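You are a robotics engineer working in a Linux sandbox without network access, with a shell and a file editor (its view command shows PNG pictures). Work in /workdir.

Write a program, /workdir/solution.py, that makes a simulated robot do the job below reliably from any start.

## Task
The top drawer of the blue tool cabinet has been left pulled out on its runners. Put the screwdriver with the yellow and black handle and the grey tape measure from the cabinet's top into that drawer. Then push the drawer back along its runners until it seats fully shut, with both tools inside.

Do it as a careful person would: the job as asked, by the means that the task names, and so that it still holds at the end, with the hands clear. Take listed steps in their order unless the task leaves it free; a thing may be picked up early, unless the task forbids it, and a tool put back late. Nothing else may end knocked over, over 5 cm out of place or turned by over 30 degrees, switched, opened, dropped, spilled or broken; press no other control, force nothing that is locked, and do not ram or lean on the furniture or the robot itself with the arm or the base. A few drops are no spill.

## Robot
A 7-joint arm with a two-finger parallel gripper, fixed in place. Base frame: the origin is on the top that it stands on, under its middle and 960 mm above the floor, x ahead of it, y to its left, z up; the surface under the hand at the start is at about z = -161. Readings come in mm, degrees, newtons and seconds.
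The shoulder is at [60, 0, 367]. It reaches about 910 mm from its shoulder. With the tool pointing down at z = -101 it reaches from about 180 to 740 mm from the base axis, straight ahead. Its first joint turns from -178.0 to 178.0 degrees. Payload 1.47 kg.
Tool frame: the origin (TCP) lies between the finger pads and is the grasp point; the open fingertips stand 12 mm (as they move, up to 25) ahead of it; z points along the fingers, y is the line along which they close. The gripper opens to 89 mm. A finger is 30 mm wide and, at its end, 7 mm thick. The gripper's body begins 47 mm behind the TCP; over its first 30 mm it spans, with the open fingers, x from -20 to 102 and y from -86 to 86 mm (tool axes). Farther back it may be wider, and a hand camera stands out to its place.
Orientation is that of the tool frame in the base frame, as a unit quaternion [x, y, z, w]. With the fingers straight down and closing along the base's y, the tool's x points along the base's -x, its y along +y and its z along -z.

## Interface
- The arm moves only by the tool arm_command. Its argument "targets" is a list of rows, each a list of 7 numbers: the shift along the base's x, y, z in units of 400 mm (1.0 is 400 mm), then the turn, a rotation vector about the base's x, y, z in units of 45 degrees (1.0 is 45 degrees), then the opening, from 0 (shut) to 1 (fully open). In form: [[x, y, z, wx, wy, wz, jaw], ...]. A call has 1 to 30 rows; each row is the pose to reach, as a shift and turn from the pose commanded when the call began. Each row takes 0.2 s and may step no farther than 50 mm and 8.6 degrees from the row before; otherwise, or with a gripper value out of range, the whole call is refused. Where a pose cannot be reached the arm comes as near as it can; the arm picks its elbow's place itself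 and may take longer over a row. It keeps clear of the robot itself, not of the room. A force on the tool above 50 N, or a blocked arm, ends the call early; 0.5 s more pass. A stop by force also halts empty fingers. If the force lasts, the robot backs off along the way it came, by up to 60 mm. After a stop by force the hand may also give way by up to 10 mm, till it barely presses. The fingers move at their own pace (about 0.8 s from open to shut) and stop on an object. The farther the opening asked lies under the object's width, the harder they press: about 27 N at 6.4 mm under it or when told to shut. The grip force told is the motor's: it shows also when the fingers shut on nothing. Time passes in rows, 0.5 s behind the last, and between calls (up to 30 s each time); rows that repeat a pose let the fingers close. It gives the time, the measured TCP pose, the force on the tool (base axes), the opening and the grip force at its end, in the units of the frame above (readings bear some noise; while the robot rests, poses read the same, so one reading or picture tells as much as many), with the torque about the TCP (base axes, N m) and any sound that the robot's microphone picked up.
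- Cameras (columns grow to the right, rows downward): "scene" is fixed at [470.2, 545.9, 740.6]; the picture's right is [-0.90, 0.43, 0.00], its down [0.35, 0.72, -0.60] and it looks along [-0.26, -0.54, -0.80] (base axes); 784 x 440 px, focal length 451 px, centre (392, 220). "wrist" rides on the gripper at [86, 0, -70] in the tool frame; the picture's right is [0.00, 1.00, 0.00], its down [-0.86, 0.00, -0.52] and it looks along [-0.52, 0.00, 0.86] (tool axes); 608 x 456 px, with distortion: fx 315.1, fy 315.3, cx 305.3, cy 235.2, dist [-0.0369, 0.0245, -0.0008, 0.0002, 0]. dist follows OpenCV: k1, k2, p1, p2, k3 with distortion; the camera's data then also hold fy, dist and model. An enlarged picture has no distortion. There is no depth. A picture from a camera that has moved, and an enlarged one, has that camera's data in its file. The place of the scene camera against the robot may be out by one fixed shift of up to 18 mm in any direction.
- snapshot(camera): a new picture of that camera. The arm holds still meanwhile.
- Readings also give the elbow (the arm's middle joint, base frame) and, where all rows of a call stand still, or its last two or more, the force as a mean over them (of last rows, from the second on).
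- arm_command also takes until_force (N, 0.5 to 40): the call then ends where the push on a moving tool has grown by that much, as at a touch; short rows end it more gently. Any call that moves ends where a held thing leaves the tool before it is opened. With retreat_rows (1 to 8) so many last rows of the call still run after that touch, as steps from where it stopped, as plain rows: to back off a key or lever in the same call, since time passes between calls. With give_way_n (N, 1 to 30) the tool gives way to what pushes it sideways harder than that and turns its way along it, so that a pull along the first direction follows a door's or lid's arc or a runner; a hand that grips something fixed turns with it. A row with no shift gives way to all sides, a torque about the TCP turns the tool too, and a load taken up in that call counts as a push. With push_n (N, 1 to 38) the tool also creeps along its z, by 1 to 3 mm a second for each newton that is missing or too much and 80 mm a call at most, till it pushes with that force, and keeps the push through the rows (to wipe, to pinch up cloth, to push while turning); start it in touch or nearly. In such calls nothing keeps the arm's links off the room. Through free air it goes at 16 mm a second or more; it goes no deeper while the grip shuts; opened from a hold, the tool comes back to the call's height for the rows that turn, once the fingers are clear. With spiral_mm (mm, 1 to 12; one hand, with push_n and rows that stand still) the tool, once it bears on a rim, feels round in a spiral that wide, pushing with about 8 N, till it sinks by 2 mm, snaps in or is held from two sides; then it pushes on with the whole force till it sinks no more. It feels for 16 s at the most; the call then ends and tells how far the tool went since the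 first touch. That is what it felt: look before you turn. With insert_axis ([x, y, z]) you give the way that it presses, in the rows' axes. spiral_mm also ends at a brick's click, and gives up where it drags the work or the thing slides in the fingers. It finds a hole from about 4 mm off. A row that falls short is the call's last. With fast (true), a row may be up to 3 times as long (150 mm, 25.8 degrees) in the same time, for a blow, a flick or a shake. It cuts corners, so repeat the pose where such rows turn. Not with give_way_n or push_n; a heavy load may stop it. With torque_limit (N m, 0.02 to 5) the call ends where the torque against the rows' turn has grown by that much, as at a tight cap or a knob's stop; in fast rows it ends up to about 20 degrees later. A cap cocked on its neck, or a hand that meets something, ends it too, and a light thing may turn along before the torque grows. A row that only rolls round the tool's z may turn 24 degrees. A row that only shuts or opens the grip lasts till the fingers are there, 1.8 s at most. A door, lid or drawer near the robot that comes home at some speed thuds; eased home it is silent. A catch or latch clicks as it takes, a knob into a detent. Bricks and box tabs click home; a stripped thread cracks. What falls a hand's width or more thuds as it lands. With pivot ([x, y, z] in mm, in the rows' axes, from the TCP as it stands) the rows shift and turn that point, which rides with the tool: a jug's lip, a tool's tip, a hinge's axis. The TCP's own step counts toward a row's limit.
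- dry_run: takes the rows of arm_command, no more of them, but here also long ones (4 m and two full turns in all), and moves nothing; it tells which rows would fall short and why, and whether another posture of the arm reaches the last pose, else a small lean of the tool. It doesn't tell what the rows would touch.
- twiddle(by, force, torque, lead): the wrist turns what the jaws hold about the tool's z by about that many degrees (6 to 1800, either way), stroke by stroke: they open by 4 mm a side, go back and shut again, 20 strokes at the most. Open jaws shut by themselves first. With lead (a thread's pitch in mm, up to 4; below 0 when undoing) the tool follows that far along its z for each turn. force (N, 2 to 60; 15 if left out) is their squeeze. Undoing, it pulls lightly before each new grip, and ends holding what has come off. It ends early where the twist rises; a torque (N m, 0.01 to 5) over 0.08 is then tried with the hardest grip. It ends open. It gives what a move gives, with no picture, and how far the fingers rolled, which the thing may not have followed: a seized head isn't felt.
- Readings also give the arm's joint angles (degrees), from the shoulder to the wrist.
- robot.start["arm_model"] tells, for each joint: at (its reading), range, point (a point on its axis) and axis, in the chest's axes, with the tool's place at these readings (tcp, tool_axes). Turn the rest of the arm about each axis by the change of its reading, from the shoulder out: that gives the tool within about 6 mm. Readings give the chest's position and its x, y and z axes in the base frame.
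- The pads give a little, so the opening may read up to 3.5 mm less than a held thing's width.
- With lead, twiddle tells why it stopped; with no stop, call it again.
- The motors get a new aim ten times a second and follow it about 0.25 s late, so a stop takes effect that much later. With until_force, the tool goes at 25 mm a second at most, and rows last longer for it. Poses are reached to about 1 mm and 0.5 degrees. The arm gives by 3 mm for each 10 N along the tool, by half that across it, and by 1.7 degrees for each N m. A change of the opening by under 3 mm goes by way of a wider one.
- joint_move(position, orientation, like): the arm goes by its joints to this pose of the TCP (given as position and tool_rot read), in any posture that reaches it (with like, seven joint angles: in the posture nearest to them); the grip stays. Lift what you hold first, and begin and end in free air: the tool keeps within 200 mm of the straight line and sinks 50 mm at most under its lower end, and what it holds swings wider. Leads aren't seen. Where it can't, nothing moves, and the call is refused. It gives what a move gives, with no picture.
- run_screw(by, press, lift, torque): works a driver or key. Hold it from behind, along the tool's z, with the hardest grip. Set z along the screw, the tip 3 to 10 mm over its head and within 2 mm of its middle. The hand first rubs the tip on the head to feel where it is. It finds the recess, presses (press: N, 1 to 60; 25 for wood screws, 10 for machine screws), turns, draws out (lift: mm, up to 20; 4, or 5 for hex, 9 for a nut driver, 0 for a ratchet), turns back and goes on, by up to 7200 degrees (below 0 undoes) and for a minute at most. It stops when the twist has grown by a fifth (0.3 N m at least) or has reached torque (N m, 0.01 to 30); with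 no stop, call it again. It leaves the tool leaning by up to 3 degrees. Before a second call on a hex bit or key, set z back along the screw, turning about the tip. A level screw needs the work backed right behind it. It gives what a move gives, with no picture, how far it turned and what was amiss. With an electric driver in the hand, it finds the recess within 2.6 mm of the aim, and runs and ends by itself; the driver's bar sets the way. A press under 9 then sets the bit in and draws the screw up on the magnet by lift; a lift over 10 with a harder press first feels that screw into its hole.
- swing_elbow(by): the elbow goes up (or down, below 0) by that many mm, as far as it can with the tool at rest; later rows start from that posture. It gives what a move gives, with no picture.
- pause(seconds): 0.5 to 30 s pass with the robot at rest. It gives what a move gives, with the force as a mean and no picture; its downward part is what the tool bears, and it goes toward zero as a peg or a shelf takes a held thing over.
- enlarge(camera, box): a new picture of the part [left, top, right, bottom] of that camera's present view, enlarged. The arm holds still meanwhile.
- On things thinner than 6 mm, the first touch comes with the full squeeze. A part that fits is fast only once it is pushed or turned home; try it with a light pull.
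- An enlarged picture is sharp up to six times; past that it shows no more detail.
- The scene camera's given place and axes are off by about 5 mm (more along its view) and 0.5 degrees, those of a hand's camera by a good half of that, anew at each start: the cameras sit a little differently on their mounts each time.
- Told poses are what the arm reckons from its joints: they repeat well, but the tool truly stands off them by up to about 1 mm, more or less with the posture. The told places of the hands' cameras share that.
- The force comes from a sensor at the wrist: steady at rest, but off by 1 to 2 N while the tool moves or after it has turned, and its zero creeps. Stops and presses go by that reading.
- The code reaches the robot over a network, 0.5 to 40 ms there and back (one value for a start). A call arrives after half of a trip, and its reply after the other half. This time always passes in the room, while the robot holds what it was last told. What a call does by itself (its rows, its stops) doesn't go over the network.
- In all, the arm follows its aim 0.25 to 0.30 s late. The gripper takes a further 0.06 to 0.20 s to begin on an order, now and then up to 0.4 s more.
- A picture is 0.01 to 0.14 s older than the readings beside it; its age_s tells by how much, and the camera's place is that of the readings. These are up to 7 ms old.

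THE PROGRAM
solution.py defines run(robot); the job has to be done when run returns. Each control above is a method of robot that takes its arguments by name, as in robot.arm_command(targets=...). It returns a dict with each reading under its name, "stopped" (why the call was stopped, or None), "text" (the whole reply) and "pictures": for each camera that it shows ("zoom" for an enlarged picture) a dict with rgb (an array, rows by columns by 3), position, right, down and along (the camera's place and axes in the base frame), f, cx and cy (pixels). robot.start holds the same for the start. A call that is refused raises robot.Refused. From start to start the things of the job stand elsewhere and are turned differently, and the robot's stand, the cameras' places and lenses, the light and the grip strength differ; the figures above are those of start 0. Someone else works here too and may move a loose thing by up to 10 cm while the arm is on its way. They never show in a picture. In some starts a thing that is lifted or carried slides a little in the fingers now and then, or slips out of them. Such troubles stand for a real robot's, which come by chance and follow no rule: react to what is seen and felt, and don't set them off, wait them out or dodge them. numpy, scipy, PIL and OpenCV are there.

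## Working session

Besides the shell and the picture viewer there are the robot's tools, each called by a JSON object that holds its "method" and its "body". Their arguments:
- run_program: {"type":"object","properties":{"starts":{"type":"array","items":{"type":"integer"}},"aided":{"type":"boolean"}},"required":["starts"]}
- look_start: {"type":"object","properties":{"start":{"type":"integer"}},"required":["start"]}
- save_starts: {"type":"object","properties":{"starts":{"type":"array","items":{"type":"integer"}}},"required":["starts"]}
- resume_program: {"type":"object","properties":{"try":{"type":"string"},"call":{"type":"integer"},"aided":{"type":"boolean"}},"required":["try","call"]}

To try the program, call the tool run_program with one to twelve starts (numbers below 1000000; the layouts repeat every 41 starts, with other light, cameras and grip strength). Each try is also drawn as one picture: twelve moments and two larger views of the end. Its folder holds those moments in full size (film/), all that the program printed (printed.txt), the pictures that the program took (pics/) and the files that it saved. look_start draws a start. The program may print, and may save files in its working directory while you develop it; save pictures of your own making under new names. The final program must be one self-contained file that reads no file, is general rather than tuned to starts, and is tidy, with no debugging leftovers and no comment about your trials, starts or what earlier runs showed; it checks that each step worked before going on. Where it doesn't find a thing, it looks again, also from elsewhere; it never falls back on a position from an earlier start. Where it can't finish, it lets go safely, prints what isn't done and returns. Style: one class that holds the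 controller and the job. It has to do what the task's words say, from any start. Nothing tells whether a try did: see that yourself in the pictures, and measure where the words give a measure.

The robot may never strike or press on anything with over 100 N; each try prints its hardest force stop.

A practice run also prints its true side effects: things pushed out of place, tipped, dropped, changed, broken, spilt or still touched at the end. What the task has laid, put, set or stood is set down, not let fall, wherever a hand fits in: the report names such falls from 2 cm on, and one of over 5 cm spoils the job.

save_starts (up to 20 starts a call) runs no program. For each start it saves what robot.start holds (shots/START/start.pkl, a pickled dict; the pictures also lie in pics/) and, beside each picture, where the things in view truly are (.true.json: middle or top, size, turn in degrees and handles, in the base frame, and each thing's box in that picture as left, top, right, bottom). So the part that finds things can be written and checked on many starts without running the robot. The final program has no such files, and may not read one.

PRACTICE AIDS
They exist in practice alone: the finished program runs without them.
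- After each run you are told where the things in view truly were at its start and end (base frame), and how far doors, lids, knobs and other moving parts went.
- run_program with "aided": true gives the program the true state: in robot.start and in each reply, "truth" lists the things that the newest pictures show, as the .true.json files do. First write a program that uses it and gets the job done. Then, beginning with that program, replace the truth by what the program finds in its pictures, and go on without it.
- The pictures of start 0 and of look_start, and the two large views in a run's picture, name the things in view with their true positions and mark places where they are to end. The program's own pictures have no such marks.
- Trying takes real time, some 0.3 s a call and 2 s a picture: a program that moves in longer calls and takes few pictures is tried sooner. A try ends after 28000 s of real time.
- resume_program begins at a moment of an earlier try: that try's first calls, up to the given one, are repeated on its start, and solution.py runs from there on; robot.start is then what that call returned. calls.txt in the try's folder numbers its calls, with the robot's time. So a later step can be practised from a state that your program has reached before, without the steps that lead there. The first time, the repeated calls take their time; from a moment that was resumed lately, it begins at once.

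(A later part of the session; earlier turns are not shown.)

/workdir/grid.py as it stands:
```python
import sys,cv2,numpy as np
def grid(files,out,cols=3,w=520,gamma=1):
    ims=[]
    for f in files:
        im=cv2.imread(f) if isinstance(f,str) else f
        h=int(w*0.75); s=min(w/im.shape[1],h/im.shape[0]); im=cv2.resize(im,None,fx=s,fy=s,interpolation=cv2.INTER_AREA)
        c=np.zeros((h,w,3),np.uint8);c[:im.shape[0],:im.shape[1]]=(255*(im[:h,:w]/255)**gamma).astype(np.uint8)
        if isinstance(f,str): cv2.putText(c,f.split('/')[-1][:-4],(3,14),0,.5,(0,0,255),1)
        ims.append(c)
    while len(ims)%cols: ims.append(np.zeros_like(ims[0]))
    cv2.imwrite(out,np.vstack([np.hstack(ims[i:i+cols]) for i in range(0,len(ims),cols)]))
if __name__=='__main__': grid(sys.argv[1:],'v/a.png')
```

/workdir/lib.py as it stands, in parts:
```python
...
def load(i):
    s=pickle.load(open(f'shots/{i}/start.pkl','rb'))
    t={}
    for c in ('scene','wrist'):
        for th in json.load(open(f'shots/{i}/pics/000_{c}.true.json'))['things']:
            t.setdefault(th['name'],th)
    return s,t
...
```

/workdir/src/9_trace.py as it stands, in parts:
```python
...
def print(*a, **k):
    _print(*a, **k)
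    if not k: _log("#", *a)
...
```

```bash
cd /workdir; for s in 51 52 49; do echo "== $s"; cat runs/010_start$s/trace.txt | cut -c1-165 | sed -n 1,34p; done
```

```text
== 51
   . joi 0 3.6 [343.2, 37.5, 300.3] F [-0.2, 0.2, -0.4] gap 88.7 [8, -36, -1, 153, 0, 63, -37] 
   . snapshot 0
       screw 0 0.54 [ 215. -185.   15.] 145
       screw -161 0.11 [ 402.  156. -146.] 53
       tape  0 0.26 [ -45. -283.   33.] 40
   . arm 22 9.6 [-0.2, -318.9, 228.9] F [-0.2, 0.3, -0.2] gap 88.7 [-63, -25, -39, 153, -20, 48, 12] 
   . arm 2 10.6 [-55.3, -311.7, 223.0] F [-0.3, 0.0, -0.1] gap 88.7 [-69, -23, -42, 153, -21, 47, 16] 
   . snapshot 1
       screw 0 0.26 [ 313. -231.   16.] 109
       tape  0 0.61 [ -35. -263.   33.] 0
   . arm 16 15.7 [249.8, -209.0, 97.4] F [-0.1, 0.1, -0.2] gap 58.8 [-24, 0, -24, 167, -2, 14, -11] 
   . snapshot 2
       screw 0 0.63 [ 218. -186.   15.] 146
   . arm 3 27.9 [252.3, -208.5, 98.1] F [-0.3, 0.1, 0.0] gap 58.8 [-24, 0, -24, 167, 1, 13, -14] 
   . arm 15 31.4 [253.6, -209.5, 27.3] F [0.1, -0.1, -0.2] gap 58.8 [-45, 22, 5, 161, 30, -3, -36] 
   . snapshot 3
# between screwdriver 0.48 [3.6 1.5]
   . arm 1 32.9 [253.5, -209.5, 27.5] F [0.3, 0.1, 0.4] gap 33.2 [-45, 22, 5, 161, 30, -3, -36] 
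   . arm 6 35.5 [208.5, -232.0, 27.4] F [0.0, 0.1, 0.0] gap 33.2 [-58, 21, 6, 163, 25, -5, -43] 
   . arm 1 36.6 [208.4, -232.1, 27.3] F [0.0, 0.5, 0.0] gap 58.8 [-58, 21, 6, 163, 25, -5, -43] 
   . arm 4 38.0 [207.5, -231.1, 96.8] F [0.2, 0.2, -0.1] gap 58.8 [-34, -1, -24, 168, -2, 12, -23] 
   . snapshot 4
       screw 0 0.67 [ 172. -207.   16.] 148
       tape  -161 0.66 [ 142.  367. -128.] 102
   . arm 3 51.6 [208.8, -230.4, 97.6] F [0.0, 0.0, 0.0] gap 58.8 [-34, -1, -24, 168, -2, 13, -24] 
   . snapshot 5
       screw 0 0.67 [ 173. -207.   16.] 148
       tape  -161 0.48 [ 129.  384. -128.] 102
   . arm 3 64.8 [208.0, -229.5, 97.8] F [0.1, 0.0, 0.0] gap 58.8 [-34, -1, -24, 168, -3, 13, -23] 
   . arm 15 68.4 [208.1, -229.7, 27.6] F [-0.1, 0.0, 0.2] gap 58.8 [-56, 21, 7, 163, 32, -5, -49] 
   . snapshot 6
# between screwdriver 0.5 [2.7 1. ]
   . arm 1 69.9 [208.2, -229.8, 27.8] F [-0.1, -0.2, 0.3] gap 32.8 [-56, 21, 7, 163, 32, -5, -49] 
   . arm 5 72.4 [163.2, -252.9, 27.8] F [-0.2, -0.2, 0.0] gap 32.8 [-67, 21, 6, 164, 27, -6, -56] 
== 52
   . joi 0 4.2 [367.9, 232.8, 299.7] F [-2.0, 0.0, -1.1] gap 88.9 [37, -14, 0, 136, 0, 58, -8] 
   . snapshot 0
       screw 0 0.72 [234.  30.  15.] 144
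   . arm 15 8.6 [331.0, -139.4, 259.8] F [-2.2, 0.3, -0.9] gap 88.9 [-2, -31, -25, 155, -15, 55, 12] 
   . snapshot 1
       screw 0 0.65 [234.  26.  16.] 149
       tape  0 0.54 [ 263. -185.   33.] 12
   . arm 7 12.0 [285.5, -5.2, 98.8] F [-2.0, -0.3, -1.3] gap 58.8 [14, -5, -19, 168, 7, 27, 20] 
   . snapshot 2
       screw 0 0.60 [257.   1.  16.] 149
   . arm 3 14.5 [295.7, -22.7, 99.5] F [-2.3, -0.4, -0.9] gap 58.8 [13, -3, -21, 166, 8, 28, 16] 
   . snapshot 3
       screw 0 0.52 [295. -42.  16.] 149
   . arm 4 24.6 [331.2, -63.8, 97.1] F [-2.0, -0.2, -0.9] gap 58.8 [9, 0, -23, 167, 0, 13, 17] 
   . snapshot 4
       screw 0 0.65 [294. -41.  16.] 150
       tape  0 0.29 [ 259. -186.   33.] 23
   . arm 3 34.5 [330.7, -62.5, 97.5] F [-2.3, 0.1, -0.9] gap 58.8 [10, -1, -23, 168, 0, 13, 17] 
   . arm 15 38.1 [329.3, -61.6, 27.1] F [-0.2, 0.0, 0.0] gap 58.8 [-12, 21, 6, 163, 29, -5, -5] 
   . snapshot 5
# between screwdriver 0.56 [5.1 0.5]
   . arm 1 39.4 [329.0, -61.9, 27.2] F [-0.2, 0.0, 0.2] gap 33.3 [-12, 21, 6, 163, 29, -5, -5] 
   . arm 6 41.9 [354.4, -106.2, 27.2] F [-0.1, 1.3, 1.6] gap 33.3 [-14, 23, 0, 157, 26, 0, -9] 
   . arm 1 43.0 [354.0, -106.2, 27.2] F [0.1, 0.0, 0.0] gap 59.3 [-13, 23, -1, 157, 26, 0, -9] 
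   . arm 4 44.4 [353.1, -105.3, 97.3] F [0.1, 0.1, 0.3] gap 59.3 [6, 4, -24, 161, 6, 14, 7] 
   . snapshot 6
       screw 0 0.67 [318. -85.  15.] 150
       tape  0 0.34 [ 259. -187.   33.] 16
   . arm 3 54.5 [354.7, -106.2, 97.9] F [0.0, -0.1, -0.3] gap 59.3 [6, 5, -24, 161, 7, 15, 6] 
   . snapshot 7
       screw 0 0.66 [318. -86.  15.] 150
       tape  0 0.35 [ 259. -188.   33.] 17
   . arm 3 64.8 [355.2, -107.4, 97.3] F [-0.1, 0.3, 0.3] gap 59.3 [5, 5, -24, 160, 7, 15, 5] 
   . arm 14 68.2 [353.7, -106.9, 27.4] F [0.2, 0.1, 0.0] gap 59.3 [-13, 23, 0, 157, 29, 0, -13] 
== 49
   . joi 0 3.9 [377.1, 203.8, 299.7] F [-0.4, -0.1, 0.6] gap 88.9 [33, -16, 0, 138, 0, 58, 33] 
   . snapshot 0
       screw 0 0.79 [145. 231.  16.] -67
       screw -161 0.11 [ 491.  213. -146.] 10
       tape  0 0.39 [ 39. 395.  33.] 120
   . arm 15 9.3 [38.4, 425.5, 223.4] F [-0.2, -0.3, 0.8] gap 88.9 [63, 0, 30, 135, -1, 45, 0] 
   . snapshot 1
       screw 0 0.80 [133. 229.  16.] -70
       tape  0 0.49 [ 30. 387.  33.] 133
   . arm 6 12.8 [120.2, 287.3, 100.9] F [-0.5, -0.4, 0.4] gap 58.8 [55, 7, 23, 153, -7, 34, -27] 
   . snapshot 2
       screw 0 0.63 [135. 224.  16.] -69
   . arm 1 15.6 [121.7, 284.4, 100.6] F [-0.3, -0.2, 0.2] gap 58.8 [55, 7, 23, 154, -8, 34, -27] 
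   . arm 15 19.2 [121.0, 266.2, 31.8] F [0.0, 0.4, 0.5] gap 58.8 [59, 21, 14, 154, -23, 20, -17] 
   . snapshot 3
# between screwdriver -0.95 [9.7 6.5]
# The screwdriver is not between the fingers; looking again.
   . arm 4 20.6 [121.4, 283.1, 100.7] F [0.2, 0.4, 0.0] gap 58.8 [53, 6, 25, 154, -8, 34, -28] 
   . snapshot 4
       screw 0 0.58 [ 57. 226.  16.] -76
       tape  0 0.16 [ 88. 227.  33.] -89
   . arm 5 57.6 [41.5, 291.3, 97.3] F [-0.2, 0.2, 0.1] gap 58.8 [60, 2, 32, 165, -4, 14, -8] 
   . snapshot 5
       screw 0 0.68 [ 54. 227.  16.] -78
       tape  0 0.48 [ 28. 384.  33.] 135
   . arm 3 96.7 [39.6, 294.0, 97.4] F [-0.2, 0.0, 0.2] gap 58.8 [61, 2, 32, 164, -5, 14, -5] 
   . arm 14 100.1 [39.2, 294.0, 27.6] F [0.4, 0.1, -0.1] gap 58.8 [86, 22, -2, 158, -40, -1, 23] 
   . snapshot 6
# between screwdriver 0.49 [2.2 0.5]
   . arm 1 101.9 [39.9, 294.2, 27.6] F [0.6, 0.2, 0.3] gap 33.6 [86, 22, -2, 158, -40, -1, 23] 
   . arm 6 104.5 [-9.4, 283.1, 27.7] F [0.2, 0.0, -0.1] gap 33.6 [98, 22, -3, 159, -38, -2, 30] 
   . arm 1 105.7 [-9.4, 283.1, 27.6] F [-0.1, -0.3, 0.1] gap 59.1 [98, 22, -3, 159, -38, -2, 30] 
   . arm 4 107.0 [-9.2, 281.5, 97.1] F [0.4, 0.1, -0.3] gap 59.1 [68, 2, 35, 165, -4, 14, 4] 
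   . snapshot 7
```

```bash
cd /workdir; python - <<'E'
import pickle
for s in (49,50,51,52):
    S=pickle.load(open(f'runs/010_start{s}/shots.pkl','rb'))
    print(s,[len(x['clutter'].get(-161,[])) for x in S[:12]],[len(x['clutter'].get(0,[])) for x in S[:12]])
    import numpy as np
    print([list(np.round(np.array(p)[[0,1,5,6,7]]).astype(int).tolist()) for p in S[5]['clutter'][-161] if p[5]*p[6]>150])
E
python t_over.py 010_start51:4:d 010_start52:1:d 010_start53:14 010_start53:15:d 010_start47:9 010_start54:9; sed -n '/tape measure slipped/,$p' runs/010_start53/trace.txt | head -14 | cut -c1-120;  grep -A22 "between tape measure 0.46" runs/010_start54/trace.txt | cut -c1-170
```

```text
49 [0, 8, 5, 5, 5, 5, 5, 5, 5, 5, 5, 5] [0, 0, 2, 2, 2, 2, 3, 3, 3, 3, 3, 4]
[[386, 222, 19, 54, 15], [306, 379, 40, 4, 3], [389, 252, 14, 31, 3]]
50 [0, 8, 6, 9, 9, 9, 8, 7, 9, 8, 8, 5] [0, 0, 2, 2, 2, 2, 2, 2, 2, 2, 2, 2]
[[405, 210, 28, 57, 15], [231, 269, 46, 4, 3], [383, 239, 8, 25, 3], [438, 187, 24, 11, 3], [498, -83, 44, 4, 3]]
51 [0, 6, 6, 5, 5, 6, 7, 7, 7, 7, 7, 7] [0, 0, 1, 1, 1, 1, 1, 1, 1, 1, 1, 1]
[[360, 68, 194, 35, 15], [345, 106, 21, 64, 3]]
52 [0, 5, 5, 5, 5, 6, 6, 8, 8, 8, 8, 8] [0, 0, 2, 2, 2, 2, 2, 2, 2, 2, 2, 2]
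[[429, 179, 46, 176, 15], [387, 259, 47, 23, 3]]
010_start51:4:d tape measure 0.66 [ 142.  367. -128.]
010_start53:14 screwdriver 0.34 [ 91. 241.  15.]
010_start53:14 tape measure 0.33 [ 331. -121.   16.]
010_start53:15:d screwdriver 0.5 [  67. -264. -146.]
010_start53:15:d tape measure 0.27 [ 253. -139. -128.]
010_start47:9 tape measure 0.18 [186.  12.  16.]
010_start54:9 tape measure 0.85 [291.  -1.  33.]
# The tape measure slipped out of the fingers; looking for it.
   . arm 1 109.8 [335.3, -177.6, 81.1] F [0.3, 0.2, -0.3] gap 47.7 [-19, 14, -10, 148, -10, 29, -38] 
   . arm 4 111.1 [335.5, -177.2, 131.3] F [0.4, -0.2, -0.2] gap 47.7 [-18, 4, -11, 148, -11, 39, -39] 
   . arm 1 111.9 [335.7, -177.4, 131.5] F [0.5, -0.1, -0.7] gap 47.7 [-18, 4, -11, 148, -11, 39, -39] 
   . arm 8 114.1 [360.3, -194.8, 189.9] F [0.2, 0.2, -0.5] gap 88.8 [-21, -8, -12, 151, -2, 37, 2] 
   . snapshot 14
       screw 0 0.34 [ 91. 241.  15.] -111
       screw -161 0.57 [  66. -262. -146.] -162
       tape  0 0.33 [ 331. -121.   16.] -11
   . arm 9 117.7 [361.2, -194.8, 189.6] F [0.8, -0.1, -0.1] gap 88.8 [-16, -8, -17, 150, -4, 37, -57] 
   . snapshot 15
       screw -161 0.50 [  67. -264. -146.] -162
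       tape  0 0.34 [ 333. -126.   16.] -1
       tape  -161 0.27 [ 253. -139. -128.] 149
# between tape measure 0.46 [2.9 1.5]
   . arm 1 57.0 [299.5, 2.2, 37.2] F [0.0, 0.1, 0.1] gap 32.0 [36, 19, -26, 160, 41, 18, -21] 
   . arm 4 58.4 [298.0, 1.9, 82.8] F [-0.1, 0.1, -2.8] gap 32.0 [47, 3, -46, 165, 12, 24, 0] 
   . arm 14 60.2 [339.8, 114.0, 83.1] F [-2.1, -2.4, 4.9] gap 32.8 [58, 12, -34, 154, 26, 28, 17] stopped in row 7: the force on the tool passed its limit at 
# The way to the drawer is blocked; setting the tape measure back.
   . arm 8 62.4 [298.2, 1.5, 82.5] F [0.0, 0.0, 0.2] gap 32.8 [46, 4, -45, 165, 13, 25, -2] 
   . arm 6 63.4 [298.2, 1.8, 81.3] F [-0.1, -0.1, -2.8] gap 32.0 [47, 4, -45, 165, 14, 25, -2] stopped in row 2: the force on the tool changed by as much a
   . arm 1 64.6 [298.5, 1.4, 82.5] F [0.0, -0.2, -0.1] gap 47.5 [47, 4, -45, 165, 13, 25, -2] 
   . arm 4 66.0 [298.9, 0.9, 132.4] F [0.0, 0.1, -0.1] gap 47.5 [39, -14, -45, 165, -14, 38, 18] 
   . arm 1 66.8 [298.4, 1.2, 132.6] F [0.1, 0.1, -0.2] gap 47.5 [39, -15, -45, 165, -14, 38, 18] 
   . snapshot 8
       tape  0 0.83 [293.   0.  33.] 172
   . arm 1 69.7 [308.1, -2.2, 106.1] F [-0.1, -0.1, -0.1] gap 61.6 [45, -3, -48, 163, -2, 31, 9] 
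   . snapshot 9
       tape  0 0.85 [291.  -1.  33.] 170
   . arm 1 72.1 [306.4, -3.3, 105.6] F [-0.3, 0.1, -0.2] gap 61.6 [45, -4, -48, 164, -3, 31, 9] 
   . arm 14 75.5 [291.2, -0.9, 36.7] F [0.5, 0.1, -0.3] gap 61.6 [37, 19, -27, 162, 44, 18, -24] 
   . snapshot 10
# between tape measure 0.49 [0. 4.]
   . arm 1 77.6 [291.4, -0.9, 36.7] F [0.4, -0.3, 0.0] gap 32.0 [37, 19, -27, 161, 45, 18, -24] 
   . arm 4 79.0 [291.1, -1.1, 81.9] F [0.1, 0.3, -2.8] gap 32.0 [52, 3, -51, 166, 10, 24, 0] 
   . arm 14 81.2 [348.0, 184.2, 84.8] F [-0.2, 0.5, 0.2] gap 0.0 [66, 16, -33, 147, 33, 30, 22] stopped in row 9: the held thing left the tool; the commande
# The tape measure slipped out of the fingers; looking for it.
```

View /workdir/v/a.png

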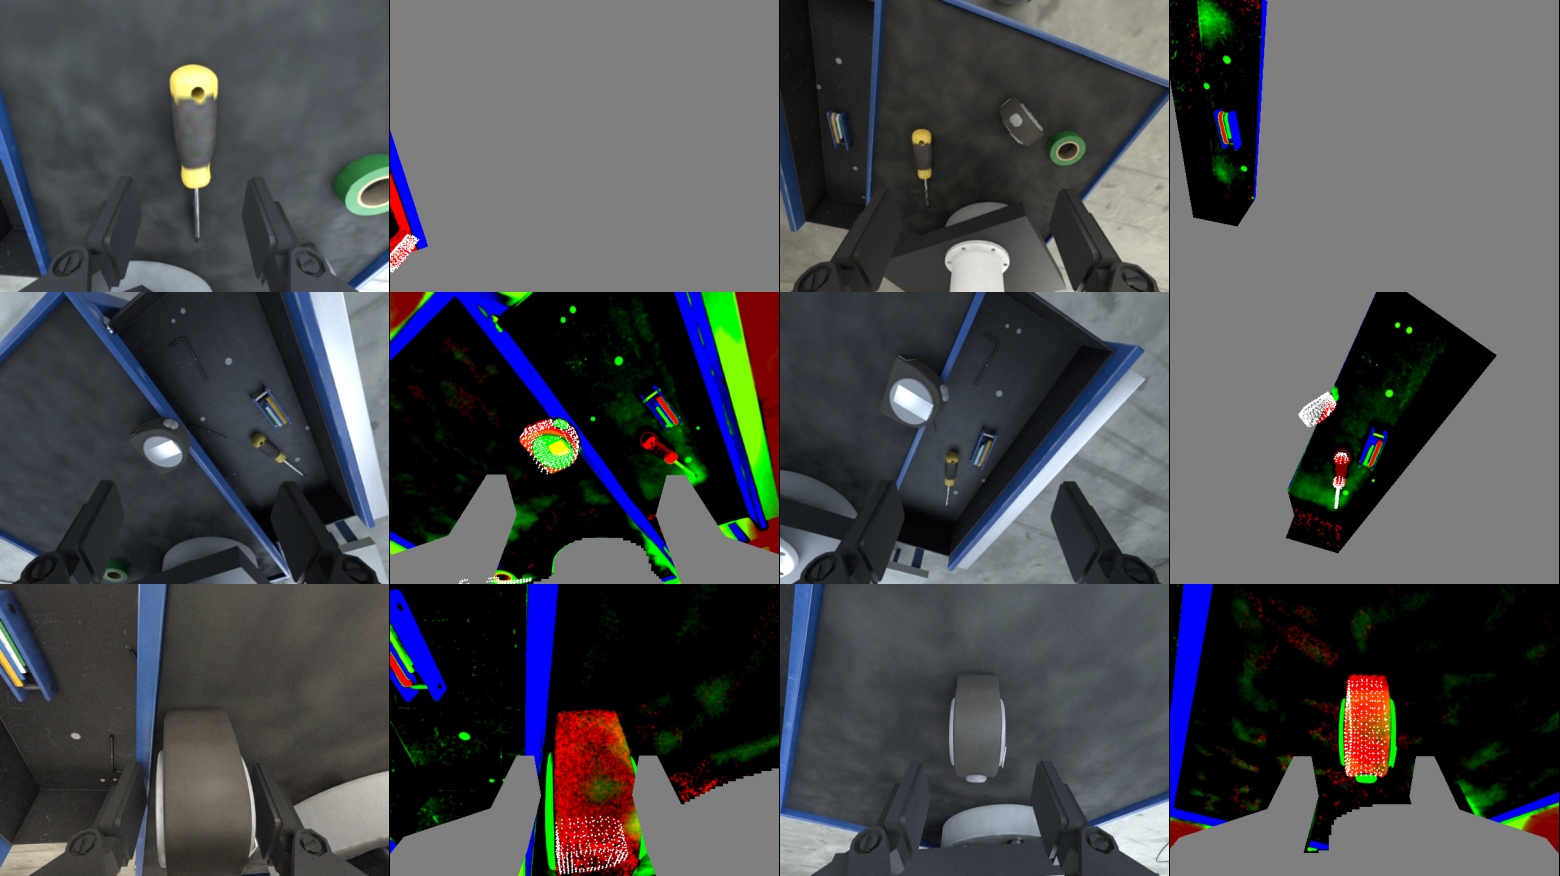

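```bash
cd /workdir; wc -l src/*.py; cat build.sh; cat src/1_head.py
```

```text
  212 src/1_head.py
  309 src/2_vision.py
  283 src/3_class.py
   87 src/4_sight.py
  175 src/5_job.py
   37 src/9_trace.py
 1103 total
cd /workdir/src; cat 1_head.py 2_vision.py 3_class.py 4_sight.py 5_job.py $1 > ../solution.py; cd ..; python -c "import solution"
"""Put the screwdriver and the tape measure into the open top drawer and shut it.

Lengths are in mm, angles in degrees, poses are 4 x 4 matrices in the base frame.
The cabinet's frame has its origin in the middle of the top's front edge, x pointing
the way the drawer opens, y along the front and z up.
"""
from itertools import islice, product
from types import SimpleNamespace

import cv2
import numpy as np
from scipy.spatial.transform import Rotation

UP = np.array([0.0, 0.0, 1.0])

# The robot and its stand.
SHOULDER = np.array([60.0, 0.0, 367.0])
FULL_GAP = 89.0
FINGER_HALF_WIDTH = 15.5
CAMERA_IN_TOOL = np.array([86.0, 0.0, -70.0])
PLATE_LOW, PLATE_HIGH = np.array([-150.0, -130.0, 70.0]), np.array([130.0, 220.0, 100.0])
PEDESTAL_RADIUS = 108.0

# The cabinet and its top drawer.
CABINET_DEPTH, CABINET_HALF_WIDTH = 464.0, 345.0
RIM_WIDTH, RIM_HEIGHT = 9.0, 6.0
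DRAWER_HALF_WIDTH, DRAWER_FLOOR, DRAWER_TOP = 300.0, -161.0, -35.0
FRONT_THICKNESS = 15.0
PULL_DEPTH, PULL_LEVEL = 34.0, -48.0

# The tools. The screwdriver's x runs from the collar to the tip; the tape measure's
# x points to its mouth and its y along the axis of the reel.
SCREWDRIVER, TAPE = "screwdriver", "tape measure"
HANDLE_RADIUS = 15.5
CASE_RADIUS, CASE_HALF_WIDTH = 33.0, 16.0

BULKY, FLAT = 30, 6    # the heights assumed for other loose things
SURE, FAINT = 0.4, 0.2  # shares of a model that must fit: to believe it, and to look closer
CELL = 4.0             # the grain of the maps of the top and of the drawer's floor
HOVER = 70.0           # how far behind a grasp the hand stops for a last look
SEATING_FORCE = 18.0   # N, against the drawer's stop


def frame(position=(0, 0, 0), yaw=0.0, pitch=0.0, roll=0.0):
    pose = np.eye(4)
    pose[:3, :3] = Rotation.from_euler("ZYX", [yaw, pitch, roll], degrees=True).as_matrix()
    pose[:3, 3] = position
    return pose


def apply(pose, points):
    return np.asarray(points, float) @ pose[:3, :3].T + pose[:3, 3]


def shifted(pose, shift):
    moved = pose.copy()
    moved[:3, 3] += shift
    return moved


def heading(vector):
    return float(np.degrees(np.arctan2(vector[1], vector[0])))


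def wrap(angle):
    return (angle + 180.0) % 360.0 - 180.0


def turn_between(first, second):
    return Rotation.from_matrix(second[:3, :3] @ first[:3, :3].T).as_rotvec(degrees=True)


def apart(first, second):
    """Distance and angle between two poses."""
    return np.linalg.norm(first[:3, 3] - second[:3, 3]), np.linalg.norm(turn_between(first, second))


def blend(first, second, share):
    pose = shifted(first, share * (second[:3, 3] - first[:3, 3]))
    turn = Rotation.from_rotvec(share * turn_between(first, second), degrees=True)
    pose[:3, :3] = turn.as_matrix() @ first[:3, :3]
    return pose


def subdivide(path, step, turn_step):
    """The poses along a path, without its first, at most a step apart."""
    poses = []
    for first, second in zip(path, path[1:]):
        distance, angle = apart(first, second)
        count = int(max(1, np.ceil(max(distance / step, angle / turn_step))))
        poses += [blend(first, second, k / count) for k in range(1, count + 1)]
    return poses


def hand_down(position, yaw, lean=0.0):
    """The hand pointing down with its camera towards yaw, its tip leaning to the base."""
    pose = frame(position, yaw, roll=180.0)
    across = np.cross(UP, outward(pose))
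    pose[:3, :3] = Rotation.from_rotvec(lean * across, degrees=True).as_matrix() @ pose[:3, :3]
    return pose


def outward(pose):
    """The level direction from the arm's first axis to a pose."""
    vector = (pose[:3, 3] - SHOULDER) * [1, 1, 0]
    return vector / np.linalg.norm(vector)


def twist(pose):
    """The hand's turn from having its camera outward: about the last joint's angle."""
    return wrap(heading(pose[:3, 0]) - heading(outward(pose)))


def wrist_centre(pose):
    flange = pose[:3, 3] - 247.0 * pose[:3, 2]
    inward = (SHOULDER - flange) * [1, 1, 0]
    inward -= (inward @ pose[:3, 2]) * pose[:3, 2]
    return flange + 76.0 * inward / np.linalg.norm(inward)


def strain(pose):
    """0 for a pose that the arm takes with ease, about 1 where it meets its limits."""
    reach = np.linalg.norm(wrist_centre(pose) - SHOULDER)
    return max(0.0, (185 - reach) / 50, (reach - 570) / 60, (abs(twist(pose)) - 110) / 55)


def arc(first, second):
    """A path round the arm's first axis that never winds the last joint past its end."""
    ends = []
    for pose in (first, second):
        radius = np.hypot(*(pose[:2, 3] - SHOULDER[:2]))
        ends.append(np.array([heading(outward(pose)), radius, pose[2, 3], twist(pose)]))
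    leans = [frame(yaw=-end[0]) @ pose @ frame(yaw=end[3]) for pose, end in zip((first, second), ends)]
    change = ends[1] - ends[0]
    count = int(max(abs(change[0]) / 15, abs(change[3]) / 30)) + 1
    path = []
    for share in np.linspace(0, 1, count + 1):
        azimuth, radius, level, turn = ends[0] + share * change
        pose = frame(yaw=azimuth) @ blend(*leans, share) @ frame(yaw=-turn)
        pose[:3, 3] = apply(frame((*SHOULDER[:2], 0), azimuth), (radius, 0, level))
        path.append(pose)
    return path


def fingertip(gap):
    """How far the fingertips stand ahead of the TCP."""
    return float(np.interp(gap, [0, 31, 53, 70, 89], [25, 24.5, 22, 18.5, 12]))


def hand_spheres(gap):
    """The hand's shape in the tool frame, as rows of x, y, z and radius."""
    tip, inner = fingertip(gap), gap / 2
    knuckle = np.array([np.interp(gap, [0, 31, 53, 89], values)
                        for values in ([45, 59, 68, 79], [-40, -48, -55, -69])])
    joint = np.array([inner + 7, tip - 45])
    rows = [(92, 0, -82, 19), (68, 0, -103, 10), (48, 0, -117, 10), (0, 0, -170, 48), (0, 0, -235, 52)]
    for side in (-1, 1):
        for x in (-12, 0, 12):
            rows += [(x, side * (inner + 3.5), tip - 3.5, 3.5)]
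            rows += [(x * 0.75, side * (inner + 6.5), tip - back, 6.5) for back in (13, 23, 34)]
        for x in (-7, 7):
            rows += [(x, side * y, z, 9) for y, z in np.linspace(joint, knuckle, 3)]
        rows += [(0, side * y, z, 9) for y, z in np.linspace(knuckle, (45, -88), 3)]
        rows += [(-44, side * 7, z, 14) for z in (-91, -109)]
    for y in (-34, -11, 11, 34):
        rows += [(x * spread, y, z, 19) for x in (-1, 1)
                 for z, spread in ((-64, 4), (-86, 8), (-110, 12), (-134, 17))]
    return np.array(rows, float)


def tool_spheres(name):
    """A tool's shape in its own frame, as rows of x, y, z and radius."""
    if name == SCREWDRIVER:
        return np.array([(x, 0, 0, HANDLE_RADIUS) for x in np.linspace(-88, -14, 7)]
                        + [(x, 0, 0, 4) for x in np.linspace(6, 98, 9)])
    angles = np.radians(np.arange(0, 360, 45))
    return np.array([(17 * np.cos(a), 0, 17 * np.sin(a), CASE_HALF_WIDTH) for a in angles]
                    + [(x, y, -25, 8) for x in (-22, 29) for y in (-6, 6)])


def prism(pose, low, high, radius=0.0, margin=8.0):
    """An upright obstacle: a box in the level frame `pose`, its outline grown by a radius."""
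    low, high = np.array(low, float), np.array(high, float)
    return [*apply(pose, (low + high) / 2), *pose[:2, 0], *np.abs(high - low) / 2, radius, margin]


STAND = [
    prism(np.eye(4), PLATE_LOW, PLATE_HIGH),
    prism(np.eye(4), (0, 0, 0), (0, 0, 70), PEDESTAL_RADIUS, margin=4),
    prism(np.eye(4), (60, 0, 100), (60, 0, 420), 62),
    prism(np.eye(4), (-110, 180, 100), (-110, 180, 1200), 42),
]


def distances(points, obstacles):
    """How far each point lies outside each obstacle."""
    table = np.array(obstacles)
    x, y, z = np.moveaxis(points[..., None, :] - table[:, :3], -1, 0)
    along = np.abs(x * table[:, 3] + y * table[:, 4]) - table[:, 5]
    across = np.abs(y * table[:, 3] - x * table[:, 4]) - table[:, 6]

    def outside(u, v):
        return np.hypot(np.maximum(u, 0), np.maximum(v, 0)) + np.minimum(np.maximum(u, v), 0)

    return outside(outside(along, across) - table[:, 8], np.abs(z) - table[:, 7])


def clearance(poses, spheres, obstacles):
    """The least room, beyond the obstacles' margins, that spheres have at the given poses."""
    poses, margins = np.array(poses), np.array(obstacles)[:, 9]
    centres = spheres[:, :3] @ poses[:, :3, :3].transpose(0, 2, 1) + poses[:, None, :3, 3]
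    return float((distances(centres, obstacles) - margins - spheres[:, 3, None]).min())
```

```bash
cd /workdir; cat src/2_vision.py
```

```text
# A thing is found by laying a model of its surface over a picture. A model lists, for each
# tone, the patches that should show it, as rows of a point and of a normal as long as the
# patch's area. A view maps each tone from -1 (absent) over 0 (hidden) to 1 (present).

def strip(first, last, normal, width, spacing):
    """Patches along a straight strip."""
    length = np.linalg.norm(np.subtract(last, first))
    count = int(np.ceil(length / spacing))
    return [(*point, *np.multiply(normal, width * length / count))
            for point in np.linspace(first, last, 2 * count + 1)[1::2]]


def rim_sides():
    """The inner edges of the top's rim: a frame in the middle of each, x outward, and its half length."""
    halves = (CABINET_DEPTH / 2 - RIM_WIDTH, CABINET_HALF_WIDTH - RIM_WIDTH)
    return [(frame((-CABINET_DEPTH / 2, 0, 0), 90 * k) @ frame((halves[k % 2], 0, 0)), halves[1 - k % 2])
            for k in range(4)]


def front_model():
    """The blue top edge of the drawer's front and the pull before it, with x = 0 at the front's face."""
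    def across(xs, level):
        return [patch for x in xs for patch in
                strip((x, -DRAWER_HALF_WIDTH, level), (x, DRAWER_HALF_WIDTH, level), UP, 5, 15)]

    return {"blue": across((-2.5, -7.5, -12.5), DRAWER_TOP), "not blue": across((8, 14, 20, 26), PULL_LEVEL + 6)}


def screwdriver_model():
    """Yellow butt, dark grip, yellow collar and bright shaft."""
    model = {"yellow": [], "not yellow": [], "pale": []}
    outline = np.array([(-104, 0), (-103.5, 5), (-103, 10), (-98, 14), (-92, 15), (-86, 15.5), (-80, 15.5),
                        (-65, 16), (-50, 16), (-33, 14), (-26, 12), (-19, 12), (-12, 14), (-5, 14), (0, 11),
                        (0.5, 3), *[(x, 3) for x in range(8, 89, 8)]])
    for first, last in zip(outline, outline[1:]):
        (x, radius), (run, rise) = (first + last) / 2, last - first
        tone = "pale" if x > 1 else "not yellow" if -86 < x < -26 else "yellow"
        weight = radius * np.pi / 8 * (2 if tone == "pale" else 1)
        for angle in np.arange(16) * np.pi / 8:
            way = np.array([np.cos(angle), np.sin(angle)])
            model[tone].append((x, *radius * way, -rise * weight, *run * weight * way))
    return model


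def tape_model():
    """A brownish grey arch with a bright button, and on each side a bright disc with a dark middle."""
    model = {"brown": [], "not brown": [], "silver": []}
    radius, step = CASE_RADIUS + 1, 4.0
    for y in np.arange(-12, 13, step):
        for angle in np.arange(step / 2, np.pi * radius, step) / radius:
            way = np.array([np.cos(angle), 0, np.sin(angle)])
            button = np.hypot((angle - np.radians(50)) * radius, y) < 8
            model["silver" if button else "brown"].append((*(radius * way + (0, y, 0)), *step ** 2 * way))
        for sign in (-1, 1):
            model["brown"] += strip((sign * radius, y, -CASE_RADIUS), (sign * radius, y, 0), (sign, 0, 0), step, step)
        model["brown"] += strip((-radius, y, -CASE_RADIUS), (radius, y, -CASE_RADIUS), -UP, step, step)
    for x, z, (sign, wide, high) in product(np.arange(-32, 33, step), np.arange(-32, 33, step),
                                            ((-1, 21, 13), (1, 13, 23))):
        if np.hypot(x, max(z, 0)) < radius:
            tone = "brown" if np.hypot(x, z) > 27 else "not brown" if abs(x) < wide and abs(z) < high else "silver"
            model[tone].append((x, sign * (CASE_HALF_WIDTH - 1), z, 0, sign * step ** 2, 0))
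    return model


# For each tool: its model, its ways of resting, its telling tone, the places along its x that
# show this tone, and the shifts and the step of turning with which a spot of that tone is tried.
LOOKS = {
    SCREWDRIVER: SimpleNamespace(
        model=screwdriver_model(), rests=[frame((0, 0, HANDLE_RADIUS))],
        tone="yellow", marks=(-13, -94), offsets=range(-10, 11, 5), turn=4),
    TAPE: SimpleNamespace(
        model=tape_model(),
        rests=[frame((0, 0, CASE_RADIUS))] + [frame((0, 0, CASE_HALF_WIDTH), roll=roll) for roll in (-90, 90)],
        tone="brown", marks=(0,), offsets=range(-42, 43, 7), turn=15),
}


def ramp(values, low, high):
    return np.clip(2 * (values - low) / (high - low) - 1, -1, 1).astype(np.float32)


def make_view(picture, hand, gap):
    """A picture freed of its lens and colour cast, with what the robot hides in it."""
    lens = np.array([[picture["f"], 0, picture["cx"]], [0, picture.get("fy", picture["f"]), picture["cy"]], [0, 0, 1]])
    rgb = cv2.undistort(picture["rgb"], lens, np.array(picture.get("dist", np.zeros(5)), float))
    logs = np.log(cv2.GaussianBlur(rgb.astype(np.float32), (0, 0), 1.0) + 6)
    grey = logs.mean(axis=2)
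    hue = logs - grey[..., None]
    red, green, blue = np.moveaxis(hue - np.median(hue[grey < np.median(grey)], axis=0), -1, 0)
    small = cv2.resize(grey * 45, None, fx=0.25, fy=0.25, interpolation=cv2.INTER_AREA).astype(np.uint8)
    contrast = grey - cv2.resize(cv2.medianBlur(small, 29), grey.shape[::-1]) / 45
    view = SimpleNamespace(position=np.array(picture["position"], float), grey=grey,
                           matrix=lens @ [picture[axis] for axis in ("right", "down", "along")],
                           warmth=red - blue)
    view.tones = {"blue": ramp(blue - red, 0.25, 0.55),
                  "yellow": np.min([ramp(green - blue, 0.1, 0.3), ramp(red - green, -0.25, -0.1),
                                    ramp(contrast, -0.3, 0.1)], axis=0),
                  "green": ramp(green - np.maximum(red, blue), 0.1, 0.3),
                  "pale": np.minimum(ramp(contrast, 0.05, 0.45), -ramp(np.abs(red - blue), 0.2, 0.4))}
    view.tones["yellow"][(rgb[..., 0] > 235) & (view.tones["yellow"] < 0)] = 0
    columns, rows = np.meshgrid(np.arange(grey.shape[1]), np.arange(grey.shape[0]))
    view.rays = np.dstack([columns, rows, np.ones_like(rows)]) @ np.linalg.inv(view.matrix).T
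    view.clear = ~hidden_by_robot(view, hand, gap)
    return view


def project(view, points):
    """The pixels at which points are seen."""
    scaled = (points - view.position) @ view.matrix.T
    return scaled[..., :2] / np.maximum(scaled[..., 2:], 1e-3)


def spots(view, level, every=1):
    """Where the pixels' rays meet a level."""
    rays = view.rays[::every, ::every]
    return view.position + rays * (level - view.position[2]) / np.minimum(rays[..., 2:], -1e-3)


def sample(view, image, points):
    """An image's values where points are seen; 0 outside the picture."""
    pixels = np.clip(project(view, points) + 1.5, 0, np.add(image.shape[::-1], 1)).astype(int)
    return np.pad(image, 1)[pixels[..., 1], pixels[..., 0]]


def hidden_by_robot(view, hand, gap):
    """The pixels that the stand and the hand cover."""
    stand = np.any([distances(spots(view, level, 4), STAND).min(axis=-1) < 4
                    for level in np.arange(0, view.position[2], 14)], axis=0)
    mask = cv2.resize(stand.astype(np.uint8), view.grey.shape[::-1], interpolation=cv2.INTER_NEAREST)
    if np.linalg.norm(view.position - apply(hand, CAMERA_IN_TOOL)) < 40:
        tip = fingertip(gap)
        for side in (-1, 1):
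            pad = list(product((-16, 16), (side * (gap / 2 - 1), side * (gap / 2 + 9)), (tip + 1, tip - 35)))
            links = list(product((-20, 20), (side * (gap / 2 + 8), side * (gap / 2 + 32)), (tip - 50, -75)))
            for part in (pad, pad[1::2] + links):
                outline = cv2.convexHull(project(view, apply(hand, part)).astype(np.int32))
                cv2.fillConvexPoly(mask, outline, 1)
    return mask > 0


def agreement(view, tones, model, poses):
    """For each pose, the area of the model that the picture bears out, and the most there could be."""
    poses = np.array(poses)
    turns, found, possible = poses[:, :3, :3].transpose(0, 2, 1), 0.0, 1e-6
    for tone, patches in model.items():
        patches = np.array(patches)
        points = patches[:, :3] @ turns + poses[:, None, :3, 3]
        sight = view.position - points
        shown = np.maximum((patches[:, 3:] @ turns * sight).sum(axis=-1), 0) / np.linalg.norm(sight, axis=-1)
        values = sample(view, tones[tone.split()[-1]], points)
        if tone.startswith("not"):
            found -= (shown * np.maximum(values, 0)).sum(axis=1)
        else:
            found += (shown * values).sum(axis=1)
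            possible += shown.sum(axis=1)
    return found, possible


def best_match(view, tones, model, poses):
    """The pose that fits best, with the share of the model that fits."""
    parts = [agreement(view, tones, model, poses[k:k + 500]) for k in range(0, len(poses), 500)]
    found, possible = np.concatenate(parts, axis=1)
    best = np.argmax(found)
    return SimpleNamespace(pose=poses[best], area=found[best], score=found[best] / possible[best])


def polish(view, tones, model, pose):
    """Shift and turn a pose on its level, in ever finer steps, until it fits best."""
    for step in (4, 4, 4, 2, 2, 2, 2, 1, 1, 1, 0.5, 0.5):
        centred = shifted(pose, -pose[:3, 3])
        poses = [frame(pose[:3, 3] + (step * x, step * y, 0), step * yaw) @ centred
                 for x, y, yaw in product((0, -1, 1), repeat=3)]
        match = best_match(view, tones, model, poses)
        pose = match.pose
    return match


def find_rim(view):
    """The cabinet's rough pose, but for half a turn: where its rim best surrounds the robot's stand."""
    model = {"blue": [patch for side, half in rim_sides() for patch in
                      strip(*apply(side, [(RIM_WIDTH / 2, y, RIM_HEIGHT) for y in (-half, half)]), UP, RIM_WIDTH, 35)]}
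    shifts = np.array([frame((x, y, 0)) for x, y in product(range(60, 405, 12), range(-288, 289, 12))])
    poses = np.concatenate([frame(yaw=yaw) @ shifts for yaw in range(0, 180, 3)])
    thick = cv2.dilate(view.tones["blue"], np.ones((5, 5))) * view.clear
    return best_match(view, {"blue": thick}, model, poses).pose


def fit_rim(view, cabinet):
    """The cabinet's pose fitted to the edge between its top and its rim, or None if too little shows."""
    blue = cv2.erode(view.tones["blue"], np.ones((3, 3))) * view.clear
    for span in (60, 25, 20):
        offsets, rows = np.arange(-span, span, 0.5), []
        for side, half in rim_sides():
            camera = apply(np.linalg.inv(cabinet @ side), view.position)
            level = RIM_HEIGHT if camera[0] > 0 else 0.0
            for y in np.arange(15 - half, half - 15, 8):
                profile = sample(view, blue, apply(cabinet @ side, [(x, y, level) for x in offsets]))
                rise = np.convolve(profile, [1] * 8 + [-1] * 8, "same") / 16
                if rise.max() > 0.55:
                    offset, normal, point = offsets[rise.argmax()], side[:3, 0], apply(side, (0, y, 0))
                    rows.append((*normal[:2], np.radians(np.cross(point, normal)[2]), camera[0] / camera[2], offset))
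        # The unknowns: shift, turn and, held near zero, an error in the camera's height.
        rows = np.array(rows + [(0, 0, 0, 1, 0)])
        misfit = np.zeros(len(rows))
        for _ in range(15):
            weighted = rows / (1 + (misfit[:, None] / 2) ** 2) ** 0.25
            change = np.linalg.lstsq(weighted[:, :4], weighted[:, 4], rcond=None)[0]
            misfit = rows[:, :4] @ change - rows[:, 4]
        cabinet = cabinet @ frame((*change[:2], 0), change[2])
    support = np.abs(rows[np.abs(misfit) < 4, :2]).sum(axis=0)
    return cabinet if support.min() >= 10 and support.sum() >= 40 else None


def find_front(view, cabinet):
    """How far the drawer stands out of a cabinet."""
    tones = {"blue": view.tones["blue"] * view.clear}
    match = best_match(view, tones, front_model(), [cabinet @ frame((x, 0, 0)) for x in range(100, 450)])
    match.extension = np.linalg.norm(match.pose[:3, 3] - cabinet[:3, 3])
    return match


def surface(view, cabinet, extension, level):
    """What a view shows of the cabinet's top (level 0) or of the drawer's floor."""
    inverse = np.linalg.inv(cabinet)

    def passes(height, low, high):
        points = apply(inverse, spots(view, height))[..., :2]
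        return np.all((points > low) & (points < high), axis=-1)

    if level == 0:
        high = np.array([-RIM_WIDTH, CABINET_HALF_WIDTH - RIM_WIDTH])
        low = np.array([RIM_WIDTH - CABINET_DEPTH, -high[1]])
        clear, own = view.clear, view.clear & passes(0, low, high)
    else:
        high = np.array([extension - FRONT_THICKNESS, DRAWER_HALF_WIDTH])
        low = np.array([-200, -high[1]])
        clear = own = (view.clear & passes(RIM_HEIGHT, (0, -np.inf), np.inf)
                       & passes(DRAWER_TOP, (0, low[1]), high) & passes(DRAWER_TOP - 40, low, high))
    if own.sum() < 2000:
        return None
    warmth = view.warmth - np.median(view.warmth[own])
    trust = own * (ramp(np.exp(view.grey), 16, 36) + 1) / 2
    trust *= cv2.GaussianBlur(np.maximum(view.tones["yellow"], 0) * own, (0, 0), 9) < 0.03
    brown = np.minimum(np.minimum(ramp(warmth, 0.03, 0.085), -ramp(warmth, 0.25, 0.35)), trust)
    silver = np.minimum(np.maximum(view.tones["pale"], -0.3), -brown)
    tones = {tone: image * clear for tone, image in {**view.tones, "brown": brown, "silver": silver}.items()}
    return SimpleNamespace(view=view, cabinet=cabinet, level=level, low=low, high=high,
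                           clear=clear, own=own, tones=tones)


def plan_view(ground, image, height):
    """An image of a surface as seen from straight above, and the points of its cells."""
    xs, ys = (np.arange(low + CELL / 2, high, CELL) for low, high in zip(ground.low, ground.high))
    points = apply(ground.cabinet, np.dstack([*np.meshgrid(xs, ys), np.full((len(ys), len(xs)), ground.level + height)]))
    return sample(ground.view, image, points), points


def find_tool(ground, name, guess=None):
    """The best match of a tool on a surface, or None."""
    looks, view, matches = LOOKS[name], ground.view, []
    sparse = {tone: np.array(patches)[::5] for tone, patches in looks.model.items()}
    plan, points = plan_view(ground, np.maximum(ground.tones[looks.tone], 0), looks.rests[0][2, 3])
    plan = cv2.GaussianBlur(plan.astype(np.float32), (0, 0), 2.5)
    peaks = np.argwhere((plan == cv2.dilate(plan, np.ones((13, 13)))) & (plan > 0.15))
    turns = np.array([frame(yaw=yaw) for yaw in range(0, 360, looks.turn)])
    for row, column in sorted(peaks, key=lambda peak: -plan[tuple(peak)])[:4]:
        spot = (*points[row, column, :2], ground.level)
        for rest, mark in product(looks.rests, looks.marks):
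            poses = np.concatenate([frame(np.add(spot, (x, y, 0))) @ turns @ rest @ frame((-mark, 0, 0))
                                    for x, y in product(looks.offsets, repeat=2)])
            matches.append(best_match(view, ground.tones, sparse, poses))
    poses = [match.pose for match in sorted(matches, key=lambda match: -match.area)[:4]]
    if guess is not None:
        poses.append(guess)
    matches = [polish(view, ground.tones, looks.model, pose) for pose in poses]
    return max(matches, key=lambda match: match.area, default=None)


def find_clutter(ground):
    """A surface's cells that show well, and in them the heights of coloured and of thin black things."""
    view = ground.view
    steep = view.rays[..., 2] < -0.55 * np.linalg.norm(view.rays, axis=-1)
    usable = cv2.erode((ground.own & steep).astype(np.uint8), np.ones((13, 13))) > 0
    shade = np.exp(view.grey)
    kinds = [((np.maximum(view.tones["blue"], view.tones["green"]) > 0.5) & (shade > 28), BULKY)]
    if ground.level == DRAWER_FLOOR:
        around = cv2.medianBlur(np.clip(shade, 0, 255).astype(np.uint8), 17)
        kinds.append((shade < 0.92 * around - 2.5, FLAT))
    heights = 0
    for mask, height in kinds:
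        _, labels, stats, _ = cv2.connectedComponentsWithStats((mask & usable).astype(np.uint8))
        mask = ((labels > 0) & (stats[labels, cv2.CC_STAT_AREA] >= 30)).astype(np.uint8)
        heights = np.maximum(heights, height * plan_view(ground, cv2.dilate(mask, np.ones((3, 3))), height / 2)[0])
    return plan_view(ground, usable, 0)[0] & plan_view(ground, usable, BULKY / 2)[0], heights


def clutter_obstacles(ground, heights):
    """A box round each patch in a surface's map of heights."""
    boxes = []
    for height, margin in ((BULKY, 6), (FLAT, 2)):
        mask = cv2.morphologyEx((heights == height).astype(np.uint8), cv2.MORPH_CLOSE, np.ones((5, 5)))
        for contour in cv2.findContours(mask, cv2.RETR_EXTERNAL, cv2.CHAIN_APPROX_SIMPLE)[0]:
            middle, size, yaw = cv2.minAreaRect(contour)
            pose = ground.cabinet @ frame((*ground.low + np.add(middle, 0.5) * CELL, ground.level), yaw)
            half = np.multiply(size, CELL / 2)
            boxes.append(prism(pose, (*-half, 0), (*half, height), margin=margin))
    return boxes
```

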